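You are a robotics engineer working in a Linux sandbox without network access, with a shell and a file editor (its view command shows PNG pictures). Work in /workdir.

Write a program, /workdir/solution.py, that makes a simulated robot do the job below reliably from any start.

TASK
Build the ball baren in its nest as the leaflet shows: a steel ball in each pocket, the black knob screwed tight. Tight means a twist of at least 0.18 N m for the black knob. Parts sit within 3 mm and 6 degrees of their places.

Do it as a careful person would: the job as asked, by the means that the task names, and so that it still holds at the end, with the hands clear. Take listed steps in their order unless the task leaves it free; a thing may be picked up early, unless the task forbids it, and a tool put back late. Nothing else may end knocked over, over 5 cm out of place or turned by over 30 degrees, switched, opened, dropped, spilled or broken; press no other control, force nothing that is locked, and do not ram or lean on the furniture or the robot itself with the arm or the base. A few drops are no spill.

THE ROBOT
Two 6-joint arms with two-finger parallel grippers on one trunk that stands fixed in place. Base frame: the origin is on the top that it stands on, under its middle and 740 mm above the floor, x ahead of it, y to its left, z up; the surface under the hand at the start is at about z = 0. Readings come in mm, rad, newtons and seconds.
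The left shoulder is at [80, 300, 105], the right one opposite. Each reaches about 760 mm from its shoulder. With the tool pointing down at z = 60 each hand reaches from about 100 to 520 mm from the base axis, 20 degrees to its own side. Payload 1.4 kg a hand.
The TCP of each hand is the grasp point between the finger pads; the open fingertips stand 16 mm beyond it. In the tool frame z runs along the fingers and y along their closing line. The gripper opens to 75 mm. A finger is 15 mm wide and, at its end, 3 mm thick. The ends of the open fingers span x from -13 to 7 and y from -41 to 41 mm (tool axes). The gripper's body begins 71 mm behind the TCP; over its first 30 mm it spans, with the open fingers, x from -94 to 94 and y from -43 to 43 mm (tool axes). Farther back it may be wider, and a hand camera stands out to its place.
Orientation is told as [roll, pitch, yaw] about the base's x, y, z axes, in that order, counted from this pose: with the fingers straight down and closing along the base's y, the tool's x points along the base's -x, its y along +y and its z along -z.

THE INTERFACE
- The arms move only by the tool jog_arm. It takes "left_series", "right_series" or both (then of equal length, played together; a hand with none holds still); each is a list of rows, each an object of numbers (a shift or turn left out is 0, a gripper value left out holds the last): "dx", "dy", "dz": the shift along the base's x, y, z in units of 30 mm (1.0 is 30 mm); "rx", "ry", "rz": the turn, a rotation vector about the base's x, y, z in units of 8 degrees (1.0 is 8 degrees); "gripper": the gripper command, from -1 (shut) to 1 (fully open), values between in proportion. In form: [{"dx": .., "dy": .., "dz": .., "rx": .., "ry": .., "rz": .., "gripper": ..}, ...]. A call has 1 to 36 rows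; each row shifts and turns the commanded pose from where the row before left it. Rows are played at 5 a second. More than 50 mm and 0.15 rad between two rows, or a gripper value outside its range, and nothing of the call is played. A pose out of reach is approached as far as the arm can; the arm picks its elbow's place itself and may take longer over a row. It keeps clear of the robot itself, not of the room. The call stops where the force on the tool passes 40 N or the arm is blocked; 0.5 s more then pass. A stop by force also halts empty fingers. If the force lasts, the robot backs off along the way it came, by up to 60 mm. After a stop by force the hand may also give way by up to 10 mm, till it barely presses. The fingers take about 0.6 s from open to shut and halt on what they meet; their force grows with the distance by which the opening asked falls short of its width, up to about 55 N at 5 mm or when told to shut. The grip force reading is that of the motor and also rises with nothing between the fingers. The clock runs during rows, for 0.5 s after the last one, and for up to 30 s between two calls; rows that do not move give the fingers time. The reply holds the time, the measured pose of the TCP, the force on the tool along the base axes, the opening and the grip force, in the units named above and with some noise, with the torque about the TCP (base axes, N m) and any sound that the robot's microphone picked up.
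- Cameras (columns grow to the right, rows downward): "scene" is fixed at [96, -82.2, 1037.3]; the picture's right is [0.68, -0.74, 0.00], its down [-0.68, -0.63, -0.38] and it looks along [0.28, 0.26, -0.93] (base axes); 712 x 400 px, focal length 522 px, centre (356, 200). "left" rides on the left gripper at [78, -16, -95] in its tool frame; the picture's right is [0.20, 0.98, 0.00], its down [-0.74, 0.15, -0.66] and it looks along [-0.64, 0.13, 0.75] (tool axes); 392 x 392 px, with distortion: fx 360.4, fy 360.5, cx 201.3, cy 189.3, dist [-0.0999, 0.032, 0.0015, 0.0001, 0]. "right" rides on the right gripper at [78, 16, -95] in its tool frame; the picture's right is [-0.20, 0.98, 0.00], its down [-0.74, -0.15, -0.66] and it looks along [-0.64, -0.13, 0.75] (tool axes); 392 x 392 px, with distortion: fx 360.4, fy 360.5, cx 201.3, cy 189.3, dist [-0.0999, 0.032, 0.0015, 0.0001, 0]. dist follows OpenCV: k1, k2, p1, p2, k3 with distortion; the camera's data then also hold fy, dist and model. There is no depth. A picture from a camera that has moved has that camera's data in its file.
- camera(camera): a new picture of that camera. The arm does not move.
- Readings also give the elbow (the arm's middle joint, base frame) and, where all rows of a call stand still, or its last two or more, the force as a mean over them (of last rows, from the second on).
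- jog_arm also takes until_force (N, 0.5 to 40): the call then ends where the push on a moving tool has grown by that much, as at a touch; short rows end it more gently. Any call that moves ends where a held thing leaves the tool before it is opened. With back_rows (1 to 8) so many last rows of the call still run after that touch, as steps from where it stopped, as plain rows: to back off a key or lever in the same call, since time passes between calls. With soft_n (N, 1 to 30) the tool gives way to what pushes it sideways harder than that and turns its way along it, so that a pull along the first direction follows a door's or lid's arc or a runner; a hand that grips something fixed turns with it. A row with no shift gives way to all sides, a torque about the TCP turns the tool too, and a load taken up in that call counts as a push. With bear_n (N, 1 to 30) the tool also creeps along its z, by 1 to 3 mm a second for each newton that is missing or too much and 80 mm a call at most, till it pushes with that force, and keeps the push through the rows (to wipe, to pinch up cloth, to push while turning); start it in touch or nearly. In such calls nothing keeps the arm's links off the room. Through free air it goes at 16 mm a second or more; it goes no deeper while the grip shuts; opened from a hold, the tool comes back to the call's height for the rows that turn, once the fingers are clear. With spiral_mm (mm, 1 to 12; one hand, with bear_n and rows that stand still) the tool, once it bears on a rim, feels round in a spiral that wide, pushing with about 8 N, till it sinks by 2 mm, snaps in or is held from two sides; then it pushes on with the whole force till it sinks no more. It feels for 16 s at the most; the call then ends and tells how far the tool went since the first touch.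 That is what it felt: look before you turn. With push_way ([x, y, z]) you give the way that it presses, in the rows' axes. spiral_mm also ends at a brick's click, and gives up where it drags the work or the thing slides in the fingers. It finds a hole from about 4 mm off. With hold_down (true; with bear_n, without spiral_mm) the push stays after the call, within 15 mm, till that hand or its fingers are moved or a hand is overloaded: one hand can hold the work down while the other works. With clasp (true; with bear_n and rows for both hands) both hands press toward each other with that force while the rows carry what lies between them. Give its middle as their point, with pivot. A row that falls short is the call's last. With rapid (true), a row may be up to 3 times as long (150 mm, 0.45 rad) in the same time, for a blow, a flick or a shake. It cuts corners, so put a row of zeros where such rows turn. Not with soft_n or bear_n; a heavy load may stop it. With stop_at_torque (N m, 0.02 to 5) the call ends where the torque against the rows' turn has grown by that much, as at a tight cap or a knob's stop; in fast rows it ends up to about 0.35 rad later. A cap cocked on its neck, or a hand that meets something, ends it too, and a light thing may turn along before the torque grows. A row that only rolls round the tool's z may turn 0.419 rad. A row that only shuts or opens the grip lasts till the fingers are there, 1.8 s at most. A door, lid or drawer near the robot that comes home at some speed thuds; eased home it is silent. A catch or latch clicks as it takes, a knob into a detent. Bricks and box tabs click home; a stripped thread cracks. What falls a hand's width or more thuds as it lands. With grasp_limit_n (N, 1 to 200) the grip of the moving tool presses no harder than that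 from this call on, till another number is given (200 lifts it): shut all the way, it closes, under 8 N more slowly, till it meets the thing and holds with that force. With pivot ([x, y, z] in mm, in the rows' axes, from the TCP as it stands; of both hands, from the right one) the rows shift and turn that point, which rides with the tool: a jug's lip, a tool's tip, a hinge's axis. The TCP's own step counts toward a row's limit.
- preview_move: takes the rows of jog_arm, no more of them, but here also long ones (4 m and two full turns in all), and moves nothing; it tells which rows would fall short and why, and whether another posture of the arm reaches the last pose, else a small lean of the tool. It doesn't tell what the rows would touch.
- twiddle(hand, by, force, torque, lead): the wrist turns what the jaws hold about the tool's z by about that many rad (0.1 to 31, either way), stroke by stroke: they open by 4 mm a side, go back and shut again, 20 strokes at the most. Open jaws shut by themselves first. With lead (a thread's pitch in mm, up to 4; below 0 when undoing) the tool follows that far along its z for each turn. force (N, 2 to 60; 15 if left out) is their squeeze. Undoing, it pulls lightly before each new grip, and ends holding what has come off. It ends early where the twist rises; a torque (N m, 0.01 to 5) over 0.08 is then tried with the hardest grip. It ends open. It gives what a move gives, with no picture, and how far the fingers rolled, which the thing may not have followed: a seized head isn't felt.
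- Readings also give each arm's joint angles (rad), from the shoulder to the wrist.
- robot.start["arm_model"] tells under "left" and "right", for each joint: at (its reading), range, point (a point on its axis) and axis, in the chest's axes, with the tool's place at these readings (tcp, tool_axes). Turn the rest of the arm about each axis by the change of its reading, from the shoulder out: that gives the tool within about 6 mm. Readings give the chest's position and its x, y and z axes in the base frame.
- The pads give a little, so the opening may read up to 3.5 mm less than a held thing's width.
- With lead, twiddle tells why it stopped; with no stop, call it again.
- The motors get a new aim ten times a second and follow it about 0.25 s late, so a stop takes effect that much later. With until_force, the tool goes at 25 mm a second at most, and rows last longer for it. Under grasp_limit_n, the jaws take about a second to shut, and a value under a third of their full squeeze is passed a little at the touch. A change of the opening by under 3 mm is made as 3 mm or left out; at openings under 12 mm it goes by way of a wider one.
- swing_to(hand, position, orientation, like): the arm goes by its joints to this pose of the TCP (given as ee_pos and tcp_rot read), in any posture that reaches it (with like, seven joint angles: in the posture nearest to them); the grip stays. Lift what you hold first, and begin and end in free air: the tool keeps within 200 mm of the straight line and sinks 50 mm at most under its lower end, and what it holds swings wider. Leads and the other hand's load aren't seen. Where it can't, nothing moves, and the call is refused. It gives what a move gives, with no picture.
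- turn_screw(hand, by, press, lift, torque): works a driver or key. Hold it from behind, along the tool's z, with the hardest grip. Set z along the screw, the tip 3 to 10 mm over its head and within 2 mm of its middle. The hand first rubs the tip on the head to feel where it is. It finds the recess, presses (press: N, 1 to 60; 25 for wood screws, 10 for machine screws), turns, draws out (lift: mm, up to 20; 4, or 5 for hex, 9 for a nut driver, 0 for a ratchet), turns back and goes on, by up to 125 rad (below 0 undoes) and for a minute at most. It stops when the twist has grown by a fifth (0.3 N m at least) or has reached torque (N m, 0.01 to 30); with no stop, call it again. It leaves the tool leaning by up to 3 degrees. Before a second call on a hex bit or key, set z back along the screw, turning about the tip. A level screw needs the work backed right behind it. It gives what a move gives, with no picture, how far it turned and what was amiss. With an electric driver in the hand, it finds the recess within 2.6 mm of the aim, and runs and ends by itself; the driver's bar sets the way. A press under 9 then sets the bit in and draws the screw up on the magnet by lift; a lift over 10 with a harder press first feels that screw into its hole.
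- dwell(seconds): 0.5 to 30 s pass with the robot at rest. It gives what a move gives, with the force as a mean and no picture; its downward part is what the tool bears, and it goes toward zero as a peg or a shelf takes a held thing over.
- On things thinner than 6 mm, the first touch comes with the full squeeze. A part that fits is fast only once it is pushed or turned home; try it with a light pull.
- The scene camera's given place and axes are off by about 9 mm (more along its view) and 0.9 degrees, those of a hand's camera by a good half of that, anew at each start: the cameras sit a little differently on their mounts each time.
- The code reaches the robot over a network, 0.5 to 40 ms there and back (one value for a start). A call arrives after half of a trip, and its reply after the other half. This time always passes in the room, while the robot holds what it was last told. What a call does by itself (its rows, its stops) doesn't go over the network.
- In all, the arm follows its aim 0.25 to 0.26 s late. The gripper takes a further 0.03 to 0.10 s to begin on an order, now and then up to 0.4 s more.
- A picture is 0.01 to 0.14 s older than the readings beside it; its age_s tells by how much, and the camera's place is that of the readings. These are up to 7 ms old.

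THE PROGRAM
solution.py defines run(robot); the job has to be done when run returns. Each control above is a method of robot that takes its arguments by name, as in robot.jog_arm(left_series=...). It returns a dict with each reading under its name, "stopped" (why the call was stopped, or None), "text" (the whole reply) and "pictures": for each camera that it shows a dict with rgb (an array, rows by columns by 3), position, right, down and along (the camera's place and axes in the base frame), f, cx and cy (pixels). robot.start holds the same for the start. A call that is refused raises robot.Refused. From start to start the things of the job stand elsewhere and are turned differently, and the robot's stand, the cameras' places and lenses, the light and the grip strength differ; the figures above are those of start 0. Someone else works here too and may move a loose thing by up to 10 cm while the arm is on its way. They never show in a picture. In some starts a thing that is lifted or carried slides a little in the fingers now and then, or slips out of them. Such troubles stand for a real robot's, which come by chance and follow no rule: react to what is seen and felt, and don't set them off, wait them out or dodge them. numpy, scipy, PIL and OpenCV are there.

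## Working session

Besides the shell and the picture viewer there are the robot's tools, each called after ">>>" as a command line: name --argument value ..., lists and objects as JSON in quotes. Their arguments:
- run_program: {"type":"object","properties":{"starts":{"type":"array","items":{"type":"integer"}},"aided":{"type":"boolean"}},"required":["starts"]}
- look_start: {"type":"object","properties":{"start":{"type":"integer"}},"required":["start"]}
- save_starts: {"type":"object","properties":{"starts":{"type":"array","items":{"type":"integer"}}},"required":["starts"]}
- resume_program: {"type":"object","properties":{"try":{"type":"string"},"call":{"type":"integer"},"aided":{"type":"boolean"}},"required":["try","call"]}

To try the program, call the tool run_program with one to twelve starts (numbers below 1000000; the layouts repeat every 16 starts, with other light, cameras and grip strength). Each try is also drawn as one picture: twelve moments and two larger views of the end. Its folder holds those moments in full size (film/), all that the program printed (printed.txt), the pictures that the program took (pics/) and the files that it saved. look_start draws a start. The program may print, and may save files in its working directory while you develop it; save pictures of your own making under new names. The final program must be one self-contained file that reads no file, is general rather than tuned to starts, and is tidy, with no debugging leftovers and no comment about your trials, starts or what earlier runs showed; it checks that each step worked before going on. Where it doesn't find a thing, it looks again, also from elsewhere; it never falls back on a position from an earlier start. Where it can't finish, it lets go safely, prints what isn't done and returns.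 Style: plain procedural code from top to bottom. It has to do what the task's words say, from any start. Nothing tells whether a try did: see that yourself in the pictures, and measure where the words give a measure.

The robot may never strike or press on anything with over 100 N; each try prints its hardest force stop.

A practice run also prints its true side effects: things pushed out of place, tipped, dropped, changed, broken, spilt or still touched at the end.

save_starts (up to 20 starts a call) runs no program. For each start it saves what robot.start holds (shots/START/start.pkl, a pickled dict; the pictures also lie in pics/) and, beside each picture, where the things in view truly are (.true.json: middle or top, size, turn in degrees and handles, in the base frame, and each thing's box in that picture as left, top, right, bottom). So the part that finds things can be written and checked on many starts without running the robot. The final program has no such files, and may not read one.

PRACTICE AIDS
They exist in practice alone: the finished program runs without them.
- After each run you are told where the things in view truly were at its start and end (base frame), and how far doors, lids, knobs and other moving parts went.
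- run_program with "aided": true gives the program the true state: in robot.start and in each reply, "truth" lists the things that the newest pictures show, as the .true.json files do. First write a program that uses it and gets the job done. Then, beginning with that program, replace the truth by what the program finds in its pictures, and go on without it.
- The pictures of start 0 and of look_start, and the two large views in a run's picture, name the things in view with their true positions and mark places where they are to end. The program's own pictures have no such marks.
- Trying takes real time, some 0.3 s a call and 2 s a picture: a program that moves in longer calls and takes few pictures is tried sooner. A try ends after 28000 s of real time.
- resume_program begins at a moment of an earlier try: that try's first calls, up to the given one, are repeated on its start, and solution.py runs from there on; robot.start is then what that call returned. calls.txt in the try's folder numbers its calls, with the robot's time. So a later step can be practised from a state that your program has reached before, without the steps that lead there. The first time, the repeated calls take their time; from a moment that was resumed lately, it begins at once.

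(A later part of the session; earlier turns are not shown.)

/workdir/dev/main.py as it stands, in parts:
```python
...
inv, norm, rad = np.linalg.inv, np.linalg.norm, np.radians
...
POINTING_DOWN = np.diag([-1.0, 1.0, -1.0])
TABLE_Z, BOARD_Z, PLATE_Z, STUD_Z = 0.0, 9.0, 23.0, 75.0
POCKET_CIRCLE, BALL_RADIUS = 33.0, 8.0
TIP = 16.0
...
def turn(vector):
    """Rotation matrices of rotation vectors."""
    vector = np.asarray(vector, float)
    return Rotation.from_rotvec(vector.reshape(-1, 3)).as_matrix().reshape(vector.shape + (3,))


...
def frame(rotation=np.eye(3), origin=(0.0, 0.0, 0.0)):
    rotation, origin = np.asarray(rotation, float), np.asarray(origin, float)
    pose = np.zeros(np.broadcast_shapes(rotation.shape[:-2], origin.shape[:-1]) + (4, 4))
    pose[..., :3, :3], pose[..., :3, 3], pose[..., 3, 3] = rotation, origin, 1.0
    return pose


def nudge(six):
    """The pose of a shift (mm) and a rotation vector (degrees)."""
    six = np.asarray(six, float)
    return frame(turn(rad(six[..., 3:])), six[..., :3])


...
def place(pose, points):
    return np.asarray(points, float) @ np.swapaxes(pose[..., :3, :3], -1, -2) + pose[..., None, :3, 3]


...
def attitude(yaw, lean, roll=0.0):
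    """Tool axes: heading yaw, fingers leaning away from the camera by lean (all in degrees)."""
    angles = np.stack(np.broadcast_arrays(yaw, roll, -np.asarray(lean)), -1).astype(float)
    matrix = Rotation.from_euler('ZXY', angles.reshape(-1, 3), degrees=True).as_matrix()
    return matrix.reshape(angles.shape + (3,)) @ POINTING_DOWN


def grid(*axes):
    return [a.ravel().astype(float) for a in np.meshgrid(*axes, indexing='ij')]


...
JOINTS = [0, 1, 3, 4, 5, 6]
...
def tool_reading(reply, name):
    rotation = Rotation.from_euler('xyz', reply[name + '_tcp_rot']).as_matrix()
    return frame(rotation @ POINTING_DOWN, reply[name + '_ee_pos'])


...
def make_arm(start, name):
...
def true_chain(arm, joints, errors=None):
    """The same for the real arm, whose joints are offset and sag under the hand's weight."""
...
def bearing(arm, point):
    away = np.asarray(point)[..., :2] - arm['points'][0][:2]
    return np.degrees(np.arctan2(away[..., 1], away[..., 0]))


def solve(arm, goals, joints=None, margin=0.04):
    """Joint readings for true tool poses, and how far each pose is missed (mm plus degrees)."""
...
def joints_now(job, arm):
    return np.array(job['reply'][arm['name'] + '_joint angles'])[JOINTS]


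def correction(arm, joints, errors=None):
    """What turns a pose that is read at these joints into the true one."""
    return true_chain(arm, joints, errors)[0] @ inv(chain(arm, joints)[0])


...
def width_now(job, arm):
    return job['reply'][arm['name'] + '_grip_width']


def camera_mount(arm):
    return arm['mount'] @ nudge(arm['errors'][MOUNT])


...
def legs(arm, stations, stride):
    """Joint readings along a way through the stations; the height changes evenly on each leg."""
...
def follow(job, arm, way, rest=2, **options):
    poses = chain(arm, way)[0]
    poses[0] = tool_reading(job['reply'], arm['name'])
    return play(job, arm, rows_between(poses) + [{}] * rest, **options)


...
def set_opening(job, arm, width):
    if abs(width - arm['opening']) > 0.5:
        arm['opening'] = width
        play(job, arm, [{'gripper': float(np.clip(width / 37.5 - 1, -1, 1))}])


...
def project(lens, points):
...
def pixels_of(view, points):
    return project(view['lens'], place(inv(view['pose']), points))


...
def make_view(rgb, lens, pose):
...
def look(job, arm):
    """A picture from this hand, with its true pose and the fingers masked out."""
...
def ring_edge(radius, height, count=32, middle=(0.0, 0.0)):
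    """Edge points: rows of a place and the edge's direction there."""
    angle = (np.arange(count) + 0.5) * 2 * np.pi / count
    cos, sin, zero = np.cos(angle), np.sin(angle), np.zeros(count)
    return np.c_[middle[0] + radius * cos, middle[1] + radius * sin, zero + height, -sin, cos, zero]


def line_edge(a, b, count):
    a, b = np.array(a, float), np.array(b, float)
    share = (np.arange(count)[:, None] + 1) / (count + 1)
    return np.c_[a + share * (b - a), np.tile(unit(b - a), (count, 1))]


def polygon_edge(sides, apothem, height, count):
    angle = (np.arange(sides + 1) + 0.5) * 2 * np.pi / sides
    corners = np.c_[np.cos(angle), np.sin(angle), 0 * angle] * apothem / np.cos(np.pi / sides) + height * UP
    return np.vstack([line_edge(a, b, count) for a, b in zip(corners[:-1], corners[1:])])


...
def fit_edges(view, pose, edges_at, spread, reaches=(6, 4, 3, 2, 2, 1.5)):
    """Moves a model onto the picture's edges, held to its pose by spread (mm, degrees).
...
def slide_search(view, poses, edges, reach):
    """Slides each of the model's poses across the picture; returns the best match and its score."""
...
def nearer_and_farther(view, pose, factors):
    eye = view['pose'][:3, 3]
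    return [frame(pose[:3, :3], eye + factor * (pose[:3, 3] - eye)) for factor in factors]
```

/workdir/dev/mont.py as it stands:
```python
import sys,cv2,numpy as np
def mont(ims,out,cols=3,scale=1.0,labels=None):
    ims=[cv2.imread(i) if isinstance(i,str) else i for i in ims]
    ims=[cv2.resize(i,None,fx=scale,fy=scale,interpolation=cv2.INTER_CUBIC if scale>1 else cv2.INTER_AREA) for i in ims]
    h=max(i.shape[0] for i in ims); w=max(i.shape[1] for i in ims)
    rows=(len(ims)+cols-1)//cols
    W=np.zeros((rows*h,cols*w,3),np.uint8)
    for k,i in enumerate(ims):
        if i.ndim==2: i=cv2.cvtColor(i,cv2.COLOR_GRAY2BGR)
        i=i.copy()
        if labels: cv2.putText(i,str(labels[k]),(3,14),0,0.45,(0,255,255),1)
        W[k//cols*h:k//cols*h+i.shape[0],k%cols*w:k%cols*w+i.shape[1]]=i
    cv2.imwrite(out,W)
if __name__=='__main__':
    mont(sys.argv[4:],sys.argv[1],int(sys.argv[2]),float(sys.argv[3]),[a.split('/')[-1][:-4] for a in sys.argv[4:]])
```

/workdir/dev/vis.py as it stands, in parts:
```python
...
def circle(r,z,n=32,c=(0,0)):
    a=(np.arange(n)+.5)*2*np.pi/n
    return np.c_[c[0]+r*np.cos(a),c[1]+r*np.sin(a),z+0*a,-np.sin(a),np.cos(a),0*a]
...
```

```bash
cd /workdir/dev; cat >> main.py <<'EOF'


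# ---------------------------------------------------------------- fingers

# Corners of a finger in tool axes, y counted outward from its pad: the outer edge from base to tip,
# then across the tip and up the sloping side.
FINGER_OUTLINE = np.array([[7.0, 22.5, -53.0], [5.0, 7.0, -11.0], [5.0, 2.0, 15.5],
                           [4.5, 0.0, 16.0], [-4.5, 0.0, 15.0], [-52.0, 1.0, -34.0]])


def finger_points(points, side, width):
    return np.asarray(points, float) * [1, side, 1] + [0, side * width / 2, 0]


def finger_edges(width):
    corners = [finger_points(FINGER_OUTLINE, side, width) for side in (-1, 1)]
    return np.vstack([line_edge(c[i], c[i + 1], count) for c in corners for i, count in enumerate((20, 20, 2, 8, 24))])


def mask_fingers(view, arm):
    base = [[9, 26, -75], [9, 0, -75], [-85, 0, -75]]
    hidden = np.zeros(view['free'].shape, np.uint8)
    to_camera = inv(camera_mount(arm))
    for side in (-1, 1):
        corners = finger_points(np.vstack([FINGER_OUTLINE, base]), side, view['width'])
        for piece in ([1, 2, 3, 4], [0, 1, 3, 4, 5, 6, 7, 8]):
            pixels = project(arm['lens'], place(to_camera, corners[piece]))
            cv2.fillConvexPoly(hidden, cv2.convexHull(np.round(pixels).astype(np.int32)), 1)
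    hidden[-45:] = 1
    view['fingers'] = hidden
    view['free'][cv2.dilate(hidden, np.ones((5, 5), np.uint8)) > 0] = 0


# ---------------------------------------------------------------- room to move

def hand_points(arm, width):
    """Points on the surface of the hand, in tool axes."""
    points = []
    for rise in (0, 4, 9, 15, 22, 30, 40, 50, 60, 72, 87):
        front, back = 5.5 + 0.03 * rise, -5.5 - min(rise, 0.9 * rise + 2)
        thick = np.interp(rise, [0, 27, 69, 87], [2.5, 7, 22.5, 26])
        for x in np.linspace(back, front, 3 + rise // 8):
            points += [finger_points([x, y, TIP - rise], side, width) for y in (0, thick) for side in (-1, 1)]
    points += [[x, y, -71] for x in (-94, -60, -25, 10) for y in (-45, 0, 45)]
    points += [[-94, y, z] for y in (-45, 45) for z in (-100, -170, -250)]
    points += [arm['mount'][:3, 3] + 18 * np.array(way) for way in
               ([0, 0, 1.2], [1, 1, 0.5], [1, -1, 0.5], [-1, 1, 0.5], [-1, -1, 0.5], [1, 0, -1])]
    return np.array(points, float)


def room_around(job, points, posts):
    """Distance of each point from the table, the board, the things behind and beside it, and the posts."""
    height = points[..., 2]
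    room = height - TABLE_Z
    if job['plate'] is not None:
        local = (points - job['plate'][:3, 3]) @ job['plate'][:3, :3]
        off_board = np.maximum(np.abs(local[..., 0] - 25) - 140, np.abs(local[..., 1]) - 340)
        room = np.minimum(room, np.maximum(off_board, height - BOARD_Z))
        room = np.minimum(room, 0.8 * (185 - local[..., 0]) + 0.58 * height)
        room = np.minimum(room, np.maximum(local[..., 1] + 365, height - 120))
    for (x, y), radius, top in posts:
        beside, above = np.hypot(points[..., 0] - x, points[..., 1] - y) - radius, height - top
        room = np.minimum(room, np.where((beside > 0) & (above > 0), np.hypot(beside, above), np.maximum(beside, above)))
    return room


def posts_but(job, *left_out):
    """Upright cylinders (middle, radius, top) round the robot's feet, the work and the loose things."""
    posts = [((0, 0), 50, 600)] + [(arm['points'][0][:2], 50, 130) for arm in job['arms']]
    if job['plate'] is not None and not any(item is job for item in left_out):
        posts += [(job['plate'][:2, 3], radius, top) for radius, top in job['stack']]
    for thing in job['things']:
        if not any(thing is item for item in left_out):
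            posts += [(thing['pose'][:2, 3], radius, top) for radius, top in bulk(thing)]
    return posts


def bulk(thing):
    return thing['bulk']


def travel(job, arm, goal, load=(), stride=30.0, spare=10.0):
    """Goes to a true tool pose, on the lowest way that keeps the hand and its load clear."""
    here = joints_now(job, arm)
    there = solve(arm, goal)[0]
    ends = true_chain(arm, np.array([here, there]))[0]
    points = np.vstack([hand_points(arm, width_now(job, arm)), np.reshape(load, (-1, 3))])
    posts = posts_but(job)
    need = min(spare, room_around(job, place(ends, points), posts).min() - 1)
    lowest, best = ends[:, 2, 3].min(), None
    for height in np.arange(lowest, max(lowest + 1, 200), 15):
        raised = ends.copy()
        raised[:, 2, 3] = np.maximum(ends[:, 2, 3], height)
        over = solve(arm, raised, np.array([here, there]))[0]
        stations = [here] + [q for q, end in zip(over, ends) if end[2, 3] < height - 1] + [there]
        check = true_chain(arm, legs(arm, np.array(stations), 10))[0]
        room = room_around(job, place(check, points), posts)
        worst = min(room.min() - need, room[len(room) // 2].min() - spare if len(room) > 12 else 0)
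        if best is None or worst > best[0]:
            best = (worst, stations)
        if worst >= 0:
            break
    return follow(job, arm, legs(arm, np.array(best[1]), stride))


def outlook(arm, heading, reach, height, lean):
    spot = arm['points'][0] * [1, 1, 0] + [reach * np.cos(rad(heading)), reach * np.sin(rad(heading)), height]
    return frame(attitude(heading, lean), spot)


def park(job, arm):
    travel(job, arm, outlook(arm, 25 * arm['side'], 190, 165, 5))


# ---------------------------------------------------------------- the plate, and calibration on it

POCKETS = POCKET_CIRCLE * np.array([[np.cos(a), np.sin(a), 0] for a in np.arange(8) * np.pi / 4])
PLATE_EDGES = np.vstack([polygon_edge(8, 50, 0, 14)] + [ring_edge(9.85, 0, 20, p) for p in POCKETS])


def fit_plate(view, guess, reach, turns=(0,), depths=(1,)):
    poses = [pose for angle in turns for pose in nearer_and_farther(view, guess @ nudge([0, 0, 0, 0, 0, angle]), depths)]
    pose = slide_search(view, poses, PLATE_EDGES[::2], reach)[0]
    return fit_edges(view, pose, lambda _: PLATE_EDGES, [20, 20, 20, 8, 8, 8], (6, 4, 3, 2, 2, 1.5, 1.5))
EOF
cat > harness.py <<'EOF'
"""Development only: records calls and views of a run."""
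import sys, pickle, traceback, copy, time
sys.path.insert(0,'/workdir/dev')
import numpy as np
import main as M
np.set_printoptions(precision=1,suppress=True,linewidth=170)
class Rec:
    def __init__(s,robot):
        s._r=robot; s.start=robot.start; s.Refused=robot.Refused; s.calls=[]; s.views=[]; s.truth=robot.start.get('truth'); s.notes=[]
    def __getattr__(s,k):
        def f(**kw):
            r=getattr(s._r,k)(**kw); s.calls.append((k,kw,{a:b for a,b in r.items() if a!='text' or r.get('stopped') or k not in('jog_arm','camera')}))
            if r.get('truth'): s.truth=r['truth']
            return r
        return f
def record(robot,fn):
    R=Rec(robot); look=M.look
    def look2(job,arm):
        v=look(job,arm); v['call']=len(R.calls)
        R.views.append(dict(call=len(R.calls),arm=arm['name'],pose=v['pose'].copy(),tool=v['tool'].copy(),joints=v['joints'],reading=v['reading'],width=v['width'],errors=arm['errors'].copy(),tag=getattr(R,'tag',None),truth=R.truth))
        R.job=job
        return v
    M.look=look2; t=time.process_time()
    try: fn(R)
    except Exception: traceback.print_exc(file=sys.stdout)
    job={k:v for k,v in getattr(R,'job',{}).items() if k not in('robot','views')}
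    pickle.dump(dict(start=robot.start,calls=R.calls,views=R.views,job=job,notes=R.notes),open('rec.pkl','wb'))
    print('cpu %.0f s'%(time.process_time()-t))
def load(run):
    return pickle.load(open(f'/workdir/runs/{run}/rec.pkl','rb'))
def view_of(D,v,errors=None):
    arm=M.make_arm(D['start'],v['arm']); arm['errors']=v['errors'] if errors is None else errors
    pic=D['calls'][v['call']-1][2]['pictures'][v['arm']]
    tool=M.correction(arm,v['joints'])@v['reading']@M.inv(arm['mount'])
    w=M.make_view(pic['rgb'],arm['lens'],tool@M.camera_mount(arm))
    w.update(joints=v['joints'],reading=v['reading'],tool=tool,width=v['width'],call=v['call'],tag=v['tag'],truth=v['truth'],arm=arm)
    M.mask_fingers(w,arm); return w
def draw(view,pts,s=2,im=None,col=(0,255,0),gamma=1,r=None):
    import cv2
    if im is None: im=cv2.resize((255*(view['rgb'][...,::-1]/255.)**gamma).astype(np.uint8),None,fx=s,fy=s,interpolation=cv2.INTER_CUBIC)
    if len(pts):
      for x,y in (M.pixels_of(view,np.array(pts)[:,:3])+.5)*s-.5:
        if abs(x)<5000 and abs(y)<5000: cv2.circle(im,(int(round(x)),int(round(y))),r if r is not None else 0 if s<3 else 1,col,-1)
    return im
EOF
cat > exp1.py <<'EOF'
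from harness import *
from main import *
def calib_poses(job,arm,count):
    P=job['plate'][:3,3]
    b,d,z,yaw,lean,roll=grid(np.arange(-90,91,30),[40,100,160,220],[110,150,190],[-30,0,30],[-5,10,25],[-15,0,15])
    head=bearing(arm,P)+b
    spot=np.c_[P[0]-d*np.cos(rad(head)),P[1]-d*np.sin(rad(head)),z]
    G=frame(attitude(head+yaw*0.5,lean,roll),spot)
    loc=place(inv(G@camera_mount(arm)),[P])[:,0]; u=project(arm['lens'],loc)
    G=G[(np.abs(u[:,0]-196)<70)&(u[:,1]>60)&(u[:,1]<125)&(loc[:,2]<330)]
    G=G[room_around(job,place(G,hand_points(arm,75)),posts_but(job)).min(1)>18]
    q,miss=solve(arm,G,margin=0.08); G,q=G[miss<0.5],q[miss<0.5]
    wq=q*[2,1,1,1,1.5,0.7]; ch=[int(np.argmin(norm(wq-wq.mean(0),axis=1)))]
    while len(ch)<count: ch.append(int(np.argmax(norm(wq[:,None]-wq[ch],axis=2).min(1))))
    order=[ch.pop(0)]
    while ch: order.append(ch.pop(int(np.argmin(norm(wq[ch]-wq[order[-1]],axis=1)))))
    return G[order]
def go(R):
    st=R.start; job=dict(robot=R,reply=st,arms=[make_arm(st,n) for n in('left','right')],plate=None,things=[],stack=[(68,23),(4,75)])
    for arm in job['arms']: park(job,arm)
    R.camera(camera='scene'); truth={}
    T=st['truth']+R.truth
    for arm in job['arms']:
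        s=arm['side']; R.tag='far'
        for h in (40,5,-30,-65):
            travel(job,arm,outlook(arm,h*s,220,170,5)); look(job,arm); T+=R.truth
        R.tag='near'
        for h in (-75,-35,5,45):
            travel(job,arm,outlook(arm,h*s,170,112,-14)); look(job,arm); T+=R.truth
        P=[t for t in T if t['name']=='ball plate'][0]['centre']; job['plate']=frame(origin=[P[0],P[1],23])
        R.tag='plate'
        for i,G in enumerate(calib_poses(job,arm,10)):
            set_opening(job,arm,[75,75,75,75,75,75,75,50,30,16][i])
            st_=travel(job,arm,G); look(job,arm)
            if st_: print(st_)
        set_opening(job,arm,75)
        seen=set()
        for t in T:
            c=np.array(t['centre']); k=(t['name'],*c)
            if k in seen or t['name'].split()[-1] not in ('ball','disc','ring','cover','collar','knob'): continue
            seen.add(k)
            rho=norm(c[:2]-arm['points'][0][:2])
            if (c[1]-P[1]+(0 if 'knob' not in k[0] else 150*s))*s<-20 or rho>540: continue
            R.tag=('close',k[0],c)
            if 'ball' in k[0] and len(seen)%2: continue
            for yaw in ((0,) if 'ball' in k[0] else (0,-50*s)):
                G=frame(attitude(bearing(arm,c)+yaw,max(5,(rho-380)/6)),c); G[:3,3]-=G[:3,2]*(t['size'][2]/2+45)
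                while room_around(job,place(G,hand_points(arm,75)),posts_but(job)).min()<14 and G[2,3]<130: G[2,3]+=5
                if solve(arm,G)[1]>8 or G[2,3]>=130: continue
                job['things']=[dict(pose=frame(origin=u['centre']),bulk=[(u['size'][0]/2,u['foot_top_z'][1]+6)]) for u in T if u['name'].split()[-1] in ('disc','cover','knob')]
                st_=travel(job,arm,G,spare=20); look(job,arm)
                if st_: print(st_)
        park(job,arm)
EOF
cat > ../solution.py <<'EOF'
import sys; sys.path.insert(0,'/workdir/dev')
import harness, exp1
def run(robot): harness.record(robot,exp1.go)
EOF
cat > fake.py <<'EOF'
# kinematic stand-in to catch plain bugs before a real try
from harness import *
import json
from main import *
class Fake:
    Refused=type('Refused',(Exception,),{})
    def __init__(s,n):
        s.start=pickle.load(open(f'/workdir/shots/{n}/start.pkl','rb')); s.start['truth']=json.load(open(f'/workdir/shots/{n}/pics/000_scene.true.json'))['things']
        s.r=dict(s.start); s.arms={h:make_arm(s.start,h) for h in('left','right')}
    def jog_arm(s,**kw):
        s.r=dict(s.r)
        for h,a in s.arms.items():
            G=tool_reading(s.r,h); q=np.array(s.r[h+'_joint angles'])[JOINTS]
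            rows=kw.get(h+'_series',[]); assert len(rows)<=36
            for row in rows:
                d=np.array([row.get(k,0) for k in('dx','dy','dz')])*30; w=rad(np.array([row.get(k,0) for k in('rx','ry','rz')])*8)
                assert norm(d)<=50 and norm(w)<=0.15,(d,w)
                G=frame(turn(w)@G[:3,:3],G[:3,3]+d)
                if 'gripper' in row: s.r[h+'_grip_width']=37.5*(row['gripper']+1)
            if rows:
                q,miss=solve(a,G,None,0)
                if miss>1: print('miss',miss)
                s.r[h+'_ee_pos']=G[:3,3]; s.r[h+'_tcp_rot']=Rotation.from_matrix(G[:3,:3]@POINTING_DOWN).as_euler('xyz'); s.r[h+'_joint angles']=np.insert(q,2,0)
        return s.r
    def camera(s,camera):
        p=dict(s.start['pictures'][camera])
        if camera!='scene':
            C=tool_reading(s.r,camera)@s.arms[camera]['mount']; p.update(position=C[:3,3],right=C[:3,0],down=C[:3,1],along=C[:3,2])
        return dict(pictures={camera:p},truth=s.start['truth'])
EOF
cd /tmp; time python3 -c "
import sys; sys.path.insert(0,'/workdir/dev')
import fake,harness,exp1
harness.record(fake.Fake(0),exp1.go)
import pickle;D=pickle.load(open('rec.pkl','rb'));print(len(D['calls']),len(D['views']))"
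```

```text
Traceback (most recent call last):
  File "<string>", line 4, in <module>
    harness.record(fake.Fake(0),exp1.go)
    ~~~~~~~~~~~~~~^^^^^^^^^^^^^^^^^^^^^^
  File "/workdir/dev/harness.py", line 26, in record
    job={k:v for k,v in getattr(R,'job',{}).items() if k not in('robot','views')}
                        ^^^^^^^^^^^^^^^^^^^^^^^^^
AttributeError: 'function' object has no attribute 'items'

real	0m2.549s
user	0m2.541s
sys	0m0.151s
```

```bash
cd /workdir/dev; sed -i 's/s.notes=\[\]$/s.notes=[]; s.job={}; s.tag=None/' harness.py; cd /tmp; time python3 -c "
import sys; sys.path.insert(0,'/workdir/dev')
import fake,harness,exp1
harness.record(fake.Fake(0),exp1.go)
import pickle;D=pickle.load(open('rec.pkl','rb'));print(len(D['calls']),len(D['views']))"
```

```text
cpu 2 s
117 0
real	0m2.573s
user	0m2.546s
sys	0m0.197s
```

```bash
cd /workdir/dev; sed -i 's/^from main import \*$/from main import *\nlook=lambda j,a: M.look(j,a)/' exp1.py; cd /tmp; python3 -c "
import sys; sys.path.insert(0,'/workdir/dev')
import fake,harness,exp1
harness.record(fake.Fake(0),exp1.go)
import pickle;D=pickle.load(open('rec.pkl','rb'));print(len(D['calls']),len(D['views']))"
```

```text
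cpu 2 s
117 52
```

>>> run_program --starts '[0,6]' --aided true

```text
start 0: the program ran to its end; ended at 166 s after 117 calls; force stops 0; side effects: none; picture: runs/007_start0/film.png
truly, at the start (base frame, mm): steel ball middle [224.0, 239.0, 8.0], turned -55.0 degrees; steel ball middle [290.0, 263.0, 17.0], turned -90.0 degrees; steel ball middle [322.0, 314.0, 17.0], turned -113.0 degrees; steel ball middle [251.0, 285.0, 17.0], turned 150.0 degrees; steel ball middle [323.0, 203.0, 17.0], turned -148.0 degrees; steel ball middle [373.0, 342.0, 17.0], turned 34.0 degrees; steel ball middle [374.0, 446.0, 8.0], turned -168.0 degrees; steel ball middle [392.0, 378.0, 17.0], turned 176.0 degrees; white thrust disc middle [441.0, 199.0, 16.0], turned 177.0 degrees; red cushion ring middle [432.0, 452.0, 10.0], turned 104.0 degrees; beech cover middle [446.0, -120.0, 28.0], turned -117.0 degrees; brass collar middle [215.0, -45.0, 4.0], turned 78.0 degrees; black knob middle [157.0, 135.0, 16.0], turned -71.0 degrees; yellow t-shirt middle [472.0, -397.0, 35.0], its own corners (two of the hem, then the upper outer ends) [[395.0, -404.0, 5.0], [467.0, -395.0, 6.0], [523.0, -498.0, 5.0], [418.0, -322.0, 5.0]], the middle of its top edge [558.0, -421.0, 9.0], 21% lying open; washing tub middle [470.0, -410.0, 43.0], turned -90.0 degrees; ball plate middle [350.0, 90.0, 44.0], turned -90.0 degrees
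truly, at the end (base frame, mm): steel ball middle [224.0, 239.0, 8.0], turned -55.0 degrees; steel ball middle [290.0, 263.0, 17.0], turned -90.0 degrees; steel ball middle [322.0, 314.0, 17.0], turned -113.0 degrees; steel ball middle [251.0, 285.0, 17.0], turned 150.0 degrees; steel ball middle [323.0, 203.0, 17.0], turned -148.0 degrees; steel ball middle [373.0, 342.0, 17.0], turned 34.0 degrees; steel ball middle [374.0, 446.0, 8.0], turned -168.0 degrees; steel ball middle [392.0, 378.0, 17.0], turned 176.0 degrees; white thrust disc middle [441.0, 199.0, 16.0], turned 177.0 degrees; red cushion ring middle [432.0, 452.0, 10.0], turned 104.0 degrees; beech cover middle [446.0, -120.0, 28.0], turned -117.0 degrees; brass collar middle [215.0, -45.0, 4.0], turned 78.0 degrees; black knob middle [157.0, 135.0, 16.0], turned -71.0 degrees; yellow t-shirt middle [472.0, -397.0, 35.0], its own corners (two of the hem, then the upper outer ends) [[395.0, -404.0, 5.0], [467.0, -395.0, 6.0], [523.0, -498.0, 5.0], [418.0, -322.0, 5.0]], the middle of its top edge [558.0, -421.0, 9.0], 21% lying open; washing tub middle [470.0, -410.0, 43.0], turned -90.0 degrees; ball plate middle [350.0, 90.0, 44.0], turned -90.0 degrees
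cpu 2 s

start 6: the program ran to its end; ended at 171 s after 115 calls; force stops 0; side effects: none; picture: runs/007_start6/film.png
truly, at the start (base frame, mm): steel ball middle [232.0, 128.0, 17.0], turned -75.0 degrees; steel ball middle [188.0, 145.0, 17.0], turned -33.0 degrees; steel ball middle [207.0, 314.0, 17.0], turned -94.0 degrees; steel ball middle [188.0, 237.0, 17.0], turned -4.0 degrees; steel ball middle [353.0, 405.0, 8.0], turned -170.0 degrees; steel ball middle [364.0, 325.0, 17.0], turned 107.0 degrees; steel ball middle [300.0, 405.0, 8.0], turned -70.0 degrees; steel ball middle [405.0, 278.0, 17.0], turned 36.0 degrees; white thrust disc middle [422.0, 199.0, 16.0], turned 12.0 degrees; red cushion ring middle [424.0, 335.0, 14.0], turned -159.0 degrees; beech cover middle [370.0, -120.0, 28.0], turned -90.0 degrees; brass collar middle [141.0, -25.0, 4.0], turned 19.0 degrees; black knob middle [159.0, 82.0, 18.0], turned -47.0 degrees; yellow t-shirt middle [422.0, -447.0, 35.0], its own corners (two of the hem, then the upper outer ends) [[345.0, -454.0, 5.0], [417.0, -445.0, 6.0], [473.0, -548.0, 5.0], [368.0, -372.0, 5.0]], the middle of its top edge [508.0, -471.0, 9.0], 21% lying open; washing tub middle [420.0, -460.0, 43.0], turned -90.0 degrees; baren work board middle [325.0, 40.0, 10.0], turned -90.0 degrees
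truly, at the end (base frame, mm): steel ball middle [232.0, 128.0, 17.0], turned -75.0 degrees; steel ball middle [188.0, 145.0, 17.0], turned -33.0 degrees; steel ball middle [207.0, 314.0, 17.0], turned -94.0 degrees; steel ball middle [188.0, 237.0, 17.0], turned -4.0 degrees; steel ball middle [353.0, 405.0, 8.0], turned -170.0 degrees; steel ball middle [364.0, 325.0, 17.0], turned 107.0 degrees; steel ball middle [300.0, 405.0, 8.0], turned -70.0 degrees; steel ball middle [405.0, 278.0, 17.0], turned 36.0 degrees; white thrust disc middle [422.0, 199.0, 16.0], turned 12.0 degrees; red cushion ring middle [424.0, 335.0, 14.0], turned -159.0 degrees; beech cover middle [370.0, -120.0, 28.0], turned -90.0 degrees; brass collar middle [141.0, -25.0, 4.0], turned 19.0 degrees; black knob middle [159.0, 82.0, 18.0], turned -47.0 degrees; yellow t-shirt middle [422.0, -447.0, 35.0], its own corners (two of the hem, then the upper outer ends) [[345.0, -454.0, 5.0], [417.0, -445.0, 6.0], [473.0, -548.0, 5.0], [368.0, -372.0, 5.0]], the middle of its top edge [508.0, -471.0, 9.0], 21% lying open; washing tub middle [420.0, -460.0, 43.0], turned -90.0 degrees; ball plate middle [300.0, 40.0, 44.0], turned -90.0 degrees
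cpu 2 s
```

```bash
cd /workdir/dev; ls ../runs; python3 -c "
from harness import *
from mont import mont
D=load('007_start6')
V=[view_of(D,v) for v in D['views'] if v['tag'] in('far','near')]
mont([draw(v,[],1)*(0.6+0.4*v['free'][...,None]) for v in V],'/tmp/m.png',4,0.85)
"
```

```text
002_start0
003_start0
004_start0
004_start3
005_start1
006_start1
007_start0
007_start6
```

View /tmp/m.png

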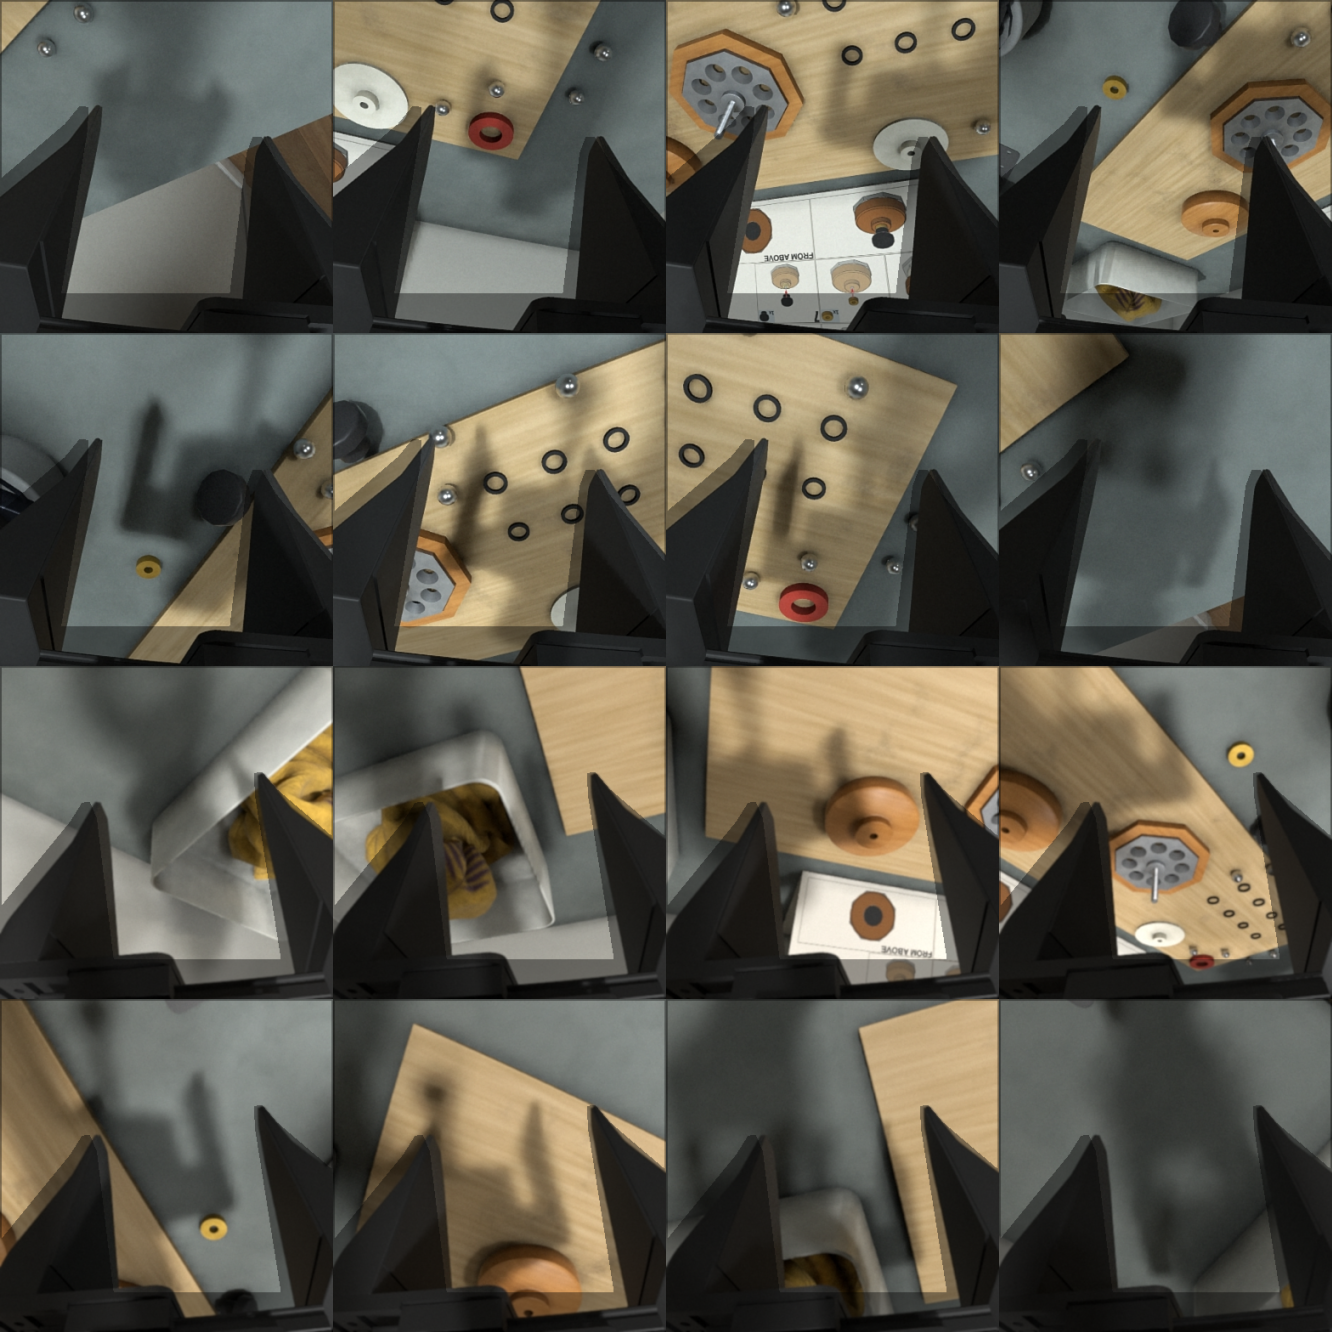

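>>> run_program --starts '[18,21,23,25,28,30]' --aided true

```text
start 18: the program ran to its end; ended at 164 s after 109 calls; force stops 0; side effects: none; picture: runs/008_start18/film.png
truly, at the start (base frame, mm): steel ball middle [178.0, 200.0, 17.0], turned -80.0 degrees; steel ball middle [117.0, 179.0, 8.0], turned 28.0 degrees; steel ball middle [219.0, 290.0, 17.0], turned -55.0 degrees; steel ball middle [338.0, 377.0, 17.0], turned 120.0 degrees; steel ball middle [333.0, 415.0, 17.0], turned 13.0 degrees; steel ball middle [404.0, 345.0, 17.0], turned -114.0 degrees; steel ball middle [399.0, 403.0, 17.0], turned -112.0 degrees; white thrust disc middle [371.0, 180.0, 16.0], turned -95.0 degrees; red cushion ring middle [244.0, 442.0, 11.0], turned -66.0 degrees; beech cover middle [339.0, -61.0, 28.0], turned -173.0 degrees; brass collar middle [136.0, -36.0, 13.0], turned -166.0 degrees; black knob middle [192.0, -116.0, 25.0], turned -141.0 degrees; yellow t-shirt middle [372.0, -397.0, 35.0], its own corners (two of the hem, then the upper outer ends) [[295.0, -404.0, 5.0], [367.0, -395.0, 6.0], [423.0, -498.0, 5.0], [318.0, -322.0, 5.0]], the middle of its top edge [458.0, -421.0, 9.0], 21% lying open; washing tub middle [370.0, -410.0, 43.0], turned -90.0 degrees; ball baren leaflet middle [545.0, 95.0, 133.0], turned -91.0 degrees; baren work board middle [275.0, 90.0, 10.0], turned -90.0 degrees
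truly, at the end (base frame, mm): steel ball middle [178.0, 200.0, 17.0], turned -80.0 degrees; steel ball middle [117.0, 179.0, 8.0], turned 28.0 degrees; steel ball middle [219.0, 290.0, 17.0], turned -55.0 degrees; steel ball middle [338.0, 377.0, 17.0], turned 120.0 degrees; steel ball middle [333.0, 415.0, 17.0], turned 13.0 degrees; steel ball middle [404.0, 345.0, 17.0], turned -114.0 degrees; steel ball middle [399.0, 403.0, 17.0], turned -112.0 degrees; white thrust disc middle [371.0, 180.0, 16.0], turned -95.0 degrees; red cushion ring middle [244.0, 442.0, 11.0], turned -66.0 degrees; beech cover middle [339.0, -61.0, 28.0], turned -173.0 degrees; brass collar middle [136.0, -36.0, 13.0], turned -166.0 degrees; black knob middle [192.0, -116.0, 25.0], turned -141.0 degrees; yellow t-shirt middle [372.0, -397.0, 35.0], its own corners (two of the hem, then the upper outer ends) [[295.0, -404.0, 5.0], [367.0, -395.0, 6.0], [423.0, -498.0, 5.0], [318.0, -322.0, 5.0]], the middle of its top edge [458.0, -421.0, 9.0], 21% lying open; washing tub middle [370.0, -410.0, 43.0], turned -90.0 degrees; ball plate middle [250.0, 90.0, 44.0], turned -90.0 degrees; baren work board middle [275.0, 90.0, 10.0], turned -90.0 degrees
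cpu 2 s

start 21: the program ran to its end; ended at 161 s after 117 calls; force stops 0; side effects: none; picture: runs/008_start21/film.png
truly, at the start (base frame, mm): steel ball middle [238.0, -10.0, 17.0], turned 146.0 degrees; steel ball middle [293.0, -23.0, 17.0], turned -157.0 degrees; steel ball middle [224.0, 135.0, 8.0], turned -159.0 degrees; steel ball middle [306.0, 122.0, 17.0], turned 154.0 degrees; steel ball middle [446.0, 187.0, 17.0], turned 169.0 degrees; steel ball middle [342.0, 159.0, 17.0], turned 115.0 degrees; steel ball middle [368.0, 213.0, 17.0], turned 85.0 degrees; steel ball middle [469.0, 238.0, 8.0], turned 139.0 degrees; white thrust disc middle [470.0, -86.0, 16.0], turned -70.0 degrees; red cushion ring middle [508.0, 177.0, 14.0], turned 40.0 degrees; beech cover middle [453.0, -266.0, 28.0], turned 134.0 degrees; brass collar middle [269.0, -123.0, 13.0], turned -80.0 degrees; black knob middle [167.0, -181.0, 16.0], turned 2.0 degrees; ball plate middle [350.0, -110.0, 44.0], turned -90.0 degrees; baren work board middle [375.0, -110.0, 10.0], turned -90.0 degrees; ball baren leaflet middle [638.0, -110.0, 133.0], turned -90.0 degrees
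truly, at the end (base frame, mm): steel ball middle [238.0, -10.0, 17.0], turned 146.0 degrees; steel ball middle [293.0, -23.0, 17.0], turned -157.0 degrees; steel ball middle [224.0, 135.0, 8.0], turned -159.0 degrees; steel ball middle [306.0, 122.0, 17.0], turned 154.0 degrees; steel ball middle [446.0, 187.0, 17.0], turned 169.0 degrees; steel ball middle [342.0, 159.0, 17.0], turned 115.0 degrees; steel ball middle [368.0, 213.0, 17.0], turned 85.0 degrees; steel ball middle [469.0, 238.0, 8.0], turned 139.0 degrees; white thrust disc middle [470.0, -86.0, 16.0], turned -70.0 degrees; red cushion ring middle [508.0, 177.0, 14.0], turned 40.0 degrees; beech cover middle [453.0, -266.0, 28.0], turned 134.0 degrees; brass collar middle [269.0, -123.0, 13.0], turned -80.0 degrees; black knob middle [167.0, -181.0, 16.0], turned 2.0 degrees; ball plate middle [350.0, -110.0, 44.0], turned -90.0 degrees; baren work board middle [375.0, -110.0, 10.0], turned -90.0 degrees; yellow t-shirt middle [472.0, -597.0, 35.0], its own corners (two of the hem, then the upper outer ends) [[395.0, -604.0, 5.0], [467.0, -595.0, 6.0], [523.0, -698.0, 5.0], [418.0, -522.0, 5.0]], the middle of its top edge [558.0, -621.0, 9.0], 21% lying open
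cpu 2 s

start 23: the program ran to its end; ended at 164 s after 113 calls; force stops 0; side effects: none; picture: runs/008_start23/film.png
truly, at the start (base frame, mm): steel ball middle [149.0, 160.0, 8.0], turned 169.0 degrees; steel ball middle [197.0, 135.0, 17.0], turned -101.0 degrees; steel ball middle [240.0, 211.0, 17.0], turned -90.0 degrees; steel ball middle [203.0, 196.0, 17.0], turned 179.0 degrees; steel ball middle [272.0, 168.0, 17.0], turned -38.0 degrees; steel ball middle [407.0, 224.0, 17.0], turned 166.0 degrees; steel ball middle [166.0, 64.0, 8.0], turned 138.0 degrees; steel ball middle [346.0, 341.0, 8.0], turned -50.0 degrees; white thrust disc middle [419.0, 155.0, 16.0], turned -94.0 degrees; red cushion ring middle [406.0, 316.0, 14.0], turned 172.0 degrees; beech cover middle [306.0, -142.0, 28.0], turned 114.0 degrees; brass collar middle [206.0, -212.0, 13.0], turned -25.0 degrees; black knob middle [113.0, -73.0, 16.0], turned -27.0 degrees; yellow t-shirt middle [422.0, -497.0, 35.0], its own corners (two of the hem, then the upper outer ends) [[345.0, -504.0, 5.0], [417.0, -495.0, 6.0], [473.0, -598.0, 5.0], [368.0, -422.0, 5.0]], the middle of its top edge [508.0, -521.0, 9.0], 21% lying open; washing tub middle [420.0, -510.0, 43.0], turned -90.0 degrees; baren work board middle [325.0, -10.0, 10.0], turned -90.0 degrees
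truly, at the end (base frame, mm): steel ball middle [149.0, 160.0, 8.0], turned 169.0 degrees; steel ball middle [197.0, 135.0, 17.0], turned -101.0 degrees; steel ball middle [240.0, 211.0, 17.0], turned -90.0 degrees; steel ball middle [203.0, 196.0, 17.0], turned 179.0 degrees; steel ball middle [272.0, 168.0, 17.0], turned -38.0 degrees; steel ball middle [407.0, 224.0, 17.0], turned 166.0 degrees; steel ball middle [166.0, 64.0, 8.0], turned 138.0 degrees; steel ball middle [346.0, 341.0, 8.0], turned -50.0 degrees; white thrust disc middle [419.0, 155.0, 16.0], turned -94.0 degrees; red cushion ring middle [406.0, 316.0, 14.0], turned 172.0 degrees; beech cover middle [306.0, -142.0, 28.0], turned 114.0 degrees; brass collar middle [206.0, -212.0, 13.0], turned -25.0 degrees; black knob middle [113.0, -73.0, 16.0], turned -27.0 degrees; yellow t-shirt middle [422.0, -497.0, 35.0], its own corners (two of the hem, then the upper outer ends) [[345.0, -504.0, 5.0], [417.0, -495.0, 6.0], [473.0, -598.0, 5.0], [368.0, -422.0, 5.0]], the middle of its top edge [508.0, -521.0, 9.0], 21% lying open; washing tub middle [420.0, -510.0, 43.0], turned -90.0 degrees; ball plate middle [300.0, -10.0, 44.0], turned -90.0 degrees
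cpu 2 s

start 25: the program ran to its end; ended at 158 s after 113 calls; force stops 0; side effects: none; picture: runs/008_start25/film.png
truly, at the start (base frame, mm): steel ball middle [343.0, 119.0, 17.0], turned -7.0 degrees; steel ball middle [260.0, 199.0, 17.0], turned -47.0 degrees; steel ball middle [249.0, 250.0, 17.0], turned -149.0 degrees; steel ball middle [254.0, 304.0, 17.0], turned 46.0 degrees; steel ball middle [411.0, 309.0, 17.0], turned -61.0 degrees; steel ball middle [338.0, 346.0, 17.0], turned -85.0 degrees; steel ball middle [468.0, 292.0, 17.0], turned -36.0 degrees; steel ball middle [385.0, 365.0, 17.0], turned -22.0 degrees; white thrust disc middle [467.0, 186.0, 16.0], turned -10.0 degrees; red cushion ring middle [451.0, 385.0, 12.0], turned 16.0 degrees; beech cover middle [441.0, -101.0, 28.0], turned -73.0 degrees; brass collar middle [362.0, -219.0, 13.0], turned -53.0 degrees; black knob middle [251.0, -193.0, 25.0], turned -164.0 degrees; yellow t-shirt middle [472.0, -447.0, 35.0], its own corners (two of the hem, then the upper outer ends) [[395.0, -454.0, 5.0], [467.0, -445.0, 6.0], [523.0, -548.0, 5.0], [418.0, -372.0, 5.0]], the middle of its top edge [558.0, -471.0, 9.0], 21% lying open; washing tub middle [470.0, -460.0, 43.0], turned -90.0 degrees; ball plate middle [350.0, 40.0, 44.0], turned -90.0 degrees
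truly, at the end (base frame, mm): steel ball middle [343.0, 119.0, 17.0], turned -7.0 degrees; steel ball middle [260.0, 199.0, 17.0], turned -47.0 degrees; steel ball middle [249.0, 250.0, 17.0], turned -149.0 degrees; steel ball middle [254.0, 304.0, 17.0], turned 46.0 degrees; steel ball middle [411.0, 309.0, 17.0], turned -61.0 degrees; steel ball middle [338.0, 346.0, 17.0], turned -85.0 degrees; steel ball middle [468.0, 292.0, 17.0], turned -36.0 degrees; steel ball middle [385.0, 365.0, 17.0], turned -22.0 degrees; white thrust disc middle [467.0, 186.0, 16.0], turned -10.0 degrees; red cushion ring middle [451.0, 385.0, 12.0], turned 16.0 degrees; beech cover middle [342.0, -110.0, 28.0], turned -72.0 degrees; brass collar middle [362.0, -219.0, 13.0], turned -53.0 degrees; black knob middle [251.0, -193.0, 25.0], turned -164.0 degrees; yellow t-shirt middle [472.0, -447.0, 35.0], its own corners (two of the hem, then the upper outer ends) [[395.0, -454.0, 5.0], [467.0, -445.0, 6.0], [523.0, -548.0, 5.0], [418.0, -372.0, 5.0]], the middle of its top edge [558.0, -471.0, 9.0], 21% lying open; washing tub middle [470.0, -460.0, 43.0], turned -90.0 degrees; ball plate middle [350.0, 40.0, 44.0], turned -90.0 degrees
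cpu 2 s

start 28: the program ran to its end; ended at 152 s after 113 calls; force stops 0; side effects: none; picture: runs/008_start28/film.png
truly, at the start (base frame, mm): steel ball middle [204.0, 8.0, 8.0], turned 53.0 degrees; steel ball middle [187.0, 74.0, 8.0], turned -123.0 degrees; steel ball middle [290.0, 111.0, 17.0], turned -90.0 degrees; steel ball middle [237.0, 121.0, 17.0], turned 176.0 degrees; steel ball middle [454.0, 189.0, 17.0], turned -93.0 degrees; steel ball middle [266.0, 81.0, 17.0], turned 96.0 degrees; white thrust disc middle [393.0, 26.0, 16.0], turned -155.0 degrees; red cushion ring middle [434.0, 254.0, 9.0], turned -179.0 degrees; beech cover middle [460.0, -305.0, 28.0], turned 2.0 degrees; brass collar middle [331.0, -220.0, 13.0], turned -27.0 degrees; black knob middle [220.0, -312.0, 16.0], turned 0.0 degrees; ball plate middle [350.0, -110.0, 44.0], turned -90.0 degrees; baren work board middle [375.0, -110.0, 10.0], turned -90.0 degrees; ball baren leaflet middle [641.0, -167.0, 133.0], turned -88.0 degrees; yellow t-shirt middle [472.0, -597.0, 35.0], its own corners (two of the hem, then the upper outer ends) [[395.0, -604.0, 5.0], [467.0, -595.0, 6.0], [523.0, -698.0, 5.0], [418.0, -522.0, 5.0]], the middle of its top edge [558.0, -621.0, 9.0], 21% lying open; washing tub middle [470.0, -610.0, 43.0], turned -90.0 degrees
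truly, at the end (base frame, mm): steel ball middle [204.0, 8.0, 8.0], turned 53.0 degrees; steel ball middle [454.0, 189.0, 17.0], turned -93.0 degrees; steel ball middle [409.0, 130.0, 17.0], turned 106.0 degrees; white thrust disc middle [393.0, 26.0, 16.0], turned -155.0 degrees; red cushion ring middle [434.0, 254.0, 9.0], turned -179.0 degrees; beech cover middle [460.0, -305.0, 28.0], turned 2.0 degrees; brass collar middle [331.0, -220.0, 13.0], turned -27.0 degrees; black knob middle [220.0, -312.0, 16.0], turned 0.0 degrees; ball plate middle [350.0, -110.0, 44.0], turned -90.0 degrees; baren work board middle [375.0, -110.0, 10.0], turned -90.0 degrees; yellow t-shirt middle [472.0, -597.0, 35.0], its own corners (two of the hem, then the upper outer ends) [[395.0, -604.0, 5.0], [467.0, -595.0, 6.0], [523.0, -698.0, 5.0], [418.0, -522.0, 5.0]], the middle of its top edge [558.0, -621.0, 9.0], 21% lying open; washing tub middle [470.0, -610.0, 43.0], turned -90.0 degrees
cpu 2 s

start 30: the program ran to its end; ended at 146 s after 109 calls; force stops 0; side effects: none; picture: runs/008_start30/film.png
truly, at the start (base frame, mm): steel ball middle [254.0, 17.0, 17.0], turned -168.0 degrees; steel ball middle [282.0, -16.0, 17.0], turned -97.0 degrees; steel ball middle [241.0, 100.0, 17.0], turned 46.0 degrees; steel ball middle [235.0, 159.0, 17.0], turned 34.0 degrees; steel ball middle [331.0, 83.0, 17.0], turned -141.0 degrees; steel ball middle [402.0, 124.0, 17.0], turned 37.0 degrees; steel ball middle [329.0, 171.0, 17.0], turned 134.0 degrees; steel ball middle [467.0, 134.0, 17.0], turned -95.0 degrees; white thrust disc middle [476.0, -72.0, 16.0], turned 11.0 degrees; red cushion ring middle [364.0, 233.0, 13.0], turned -157.0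 degrees; beech cover middle [442.0, -334.0, 28.0], turned -90.0 degrees; brass collar middle [262.0, -295.0, 13.0], turned -12.0 degrees; black knob middle [342.0, -258.0, 25.0], turned -115.0 degrees; ball plate middle [350.0, -110.0, 44.0], turned -90.0 degrees; baren work board middle [375.0, -110.0, 10.0], turned -90.0 degrees; ball baren leaflet middle [638.0, -110.0, 133.0], turned -90.0 degrees
truly, at the end (base frame, mm): steel ball middle [254.0, 17.0, 17.0], turned -168.0 degrees; steel ball middle [282.0, -16.0, 17.0], turned -97.0 degrees; steel ball middle [241.0, 100.0, 17.0], turned 46.0 degrees; steel ball middle [235.0, 159.0, 17.0], turned 34.0 degrees; steel ball middle [331.0, 83.0, 17.0], turned -141.0 degrees; steel ball middle [402.0, 124.0, 17.0], turned 37.0 degrees; steel ball middle [329.0, 171.0, 17.0], turned 134.0 degrees; steel ball middle [467.0, 134.0, 17.0], turned -95.0 degrees; white thrust disc middle [476.0, -72.0, 16.0], turned 11.0 degrees; red cushion ring middle [364.0, 233.0, 13.0], turned -157.0 degrees; beech cover middle [442.0, -334.0, 28.0], turned -90.0 degrees; brass collar middle [262.0, -295.0, 13.0], turned -12.0 degrees; black knob middle [342.0, -258.0, 25.0], turned -115.0 degrees; ball plate middle [350.0, -110.0, 44.0], turned -90.0 degrees; yellow t-shirt middle [472.0, -597.0, 35.0], its own corners (two of the hem, then the upper outer ends) [[395.0, -604.0, 5.0], [467.0, -595.0, 6.0], [523.0, -698.0, 5.0], [418.0, -522.0, 5.0]], the middle of its top edge [558.0, -621.0, 9.0], 21% lying open; washing tub middle [470.0, -610.0, 43.0], turned -90.0 degrees
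cpu 2 s
```

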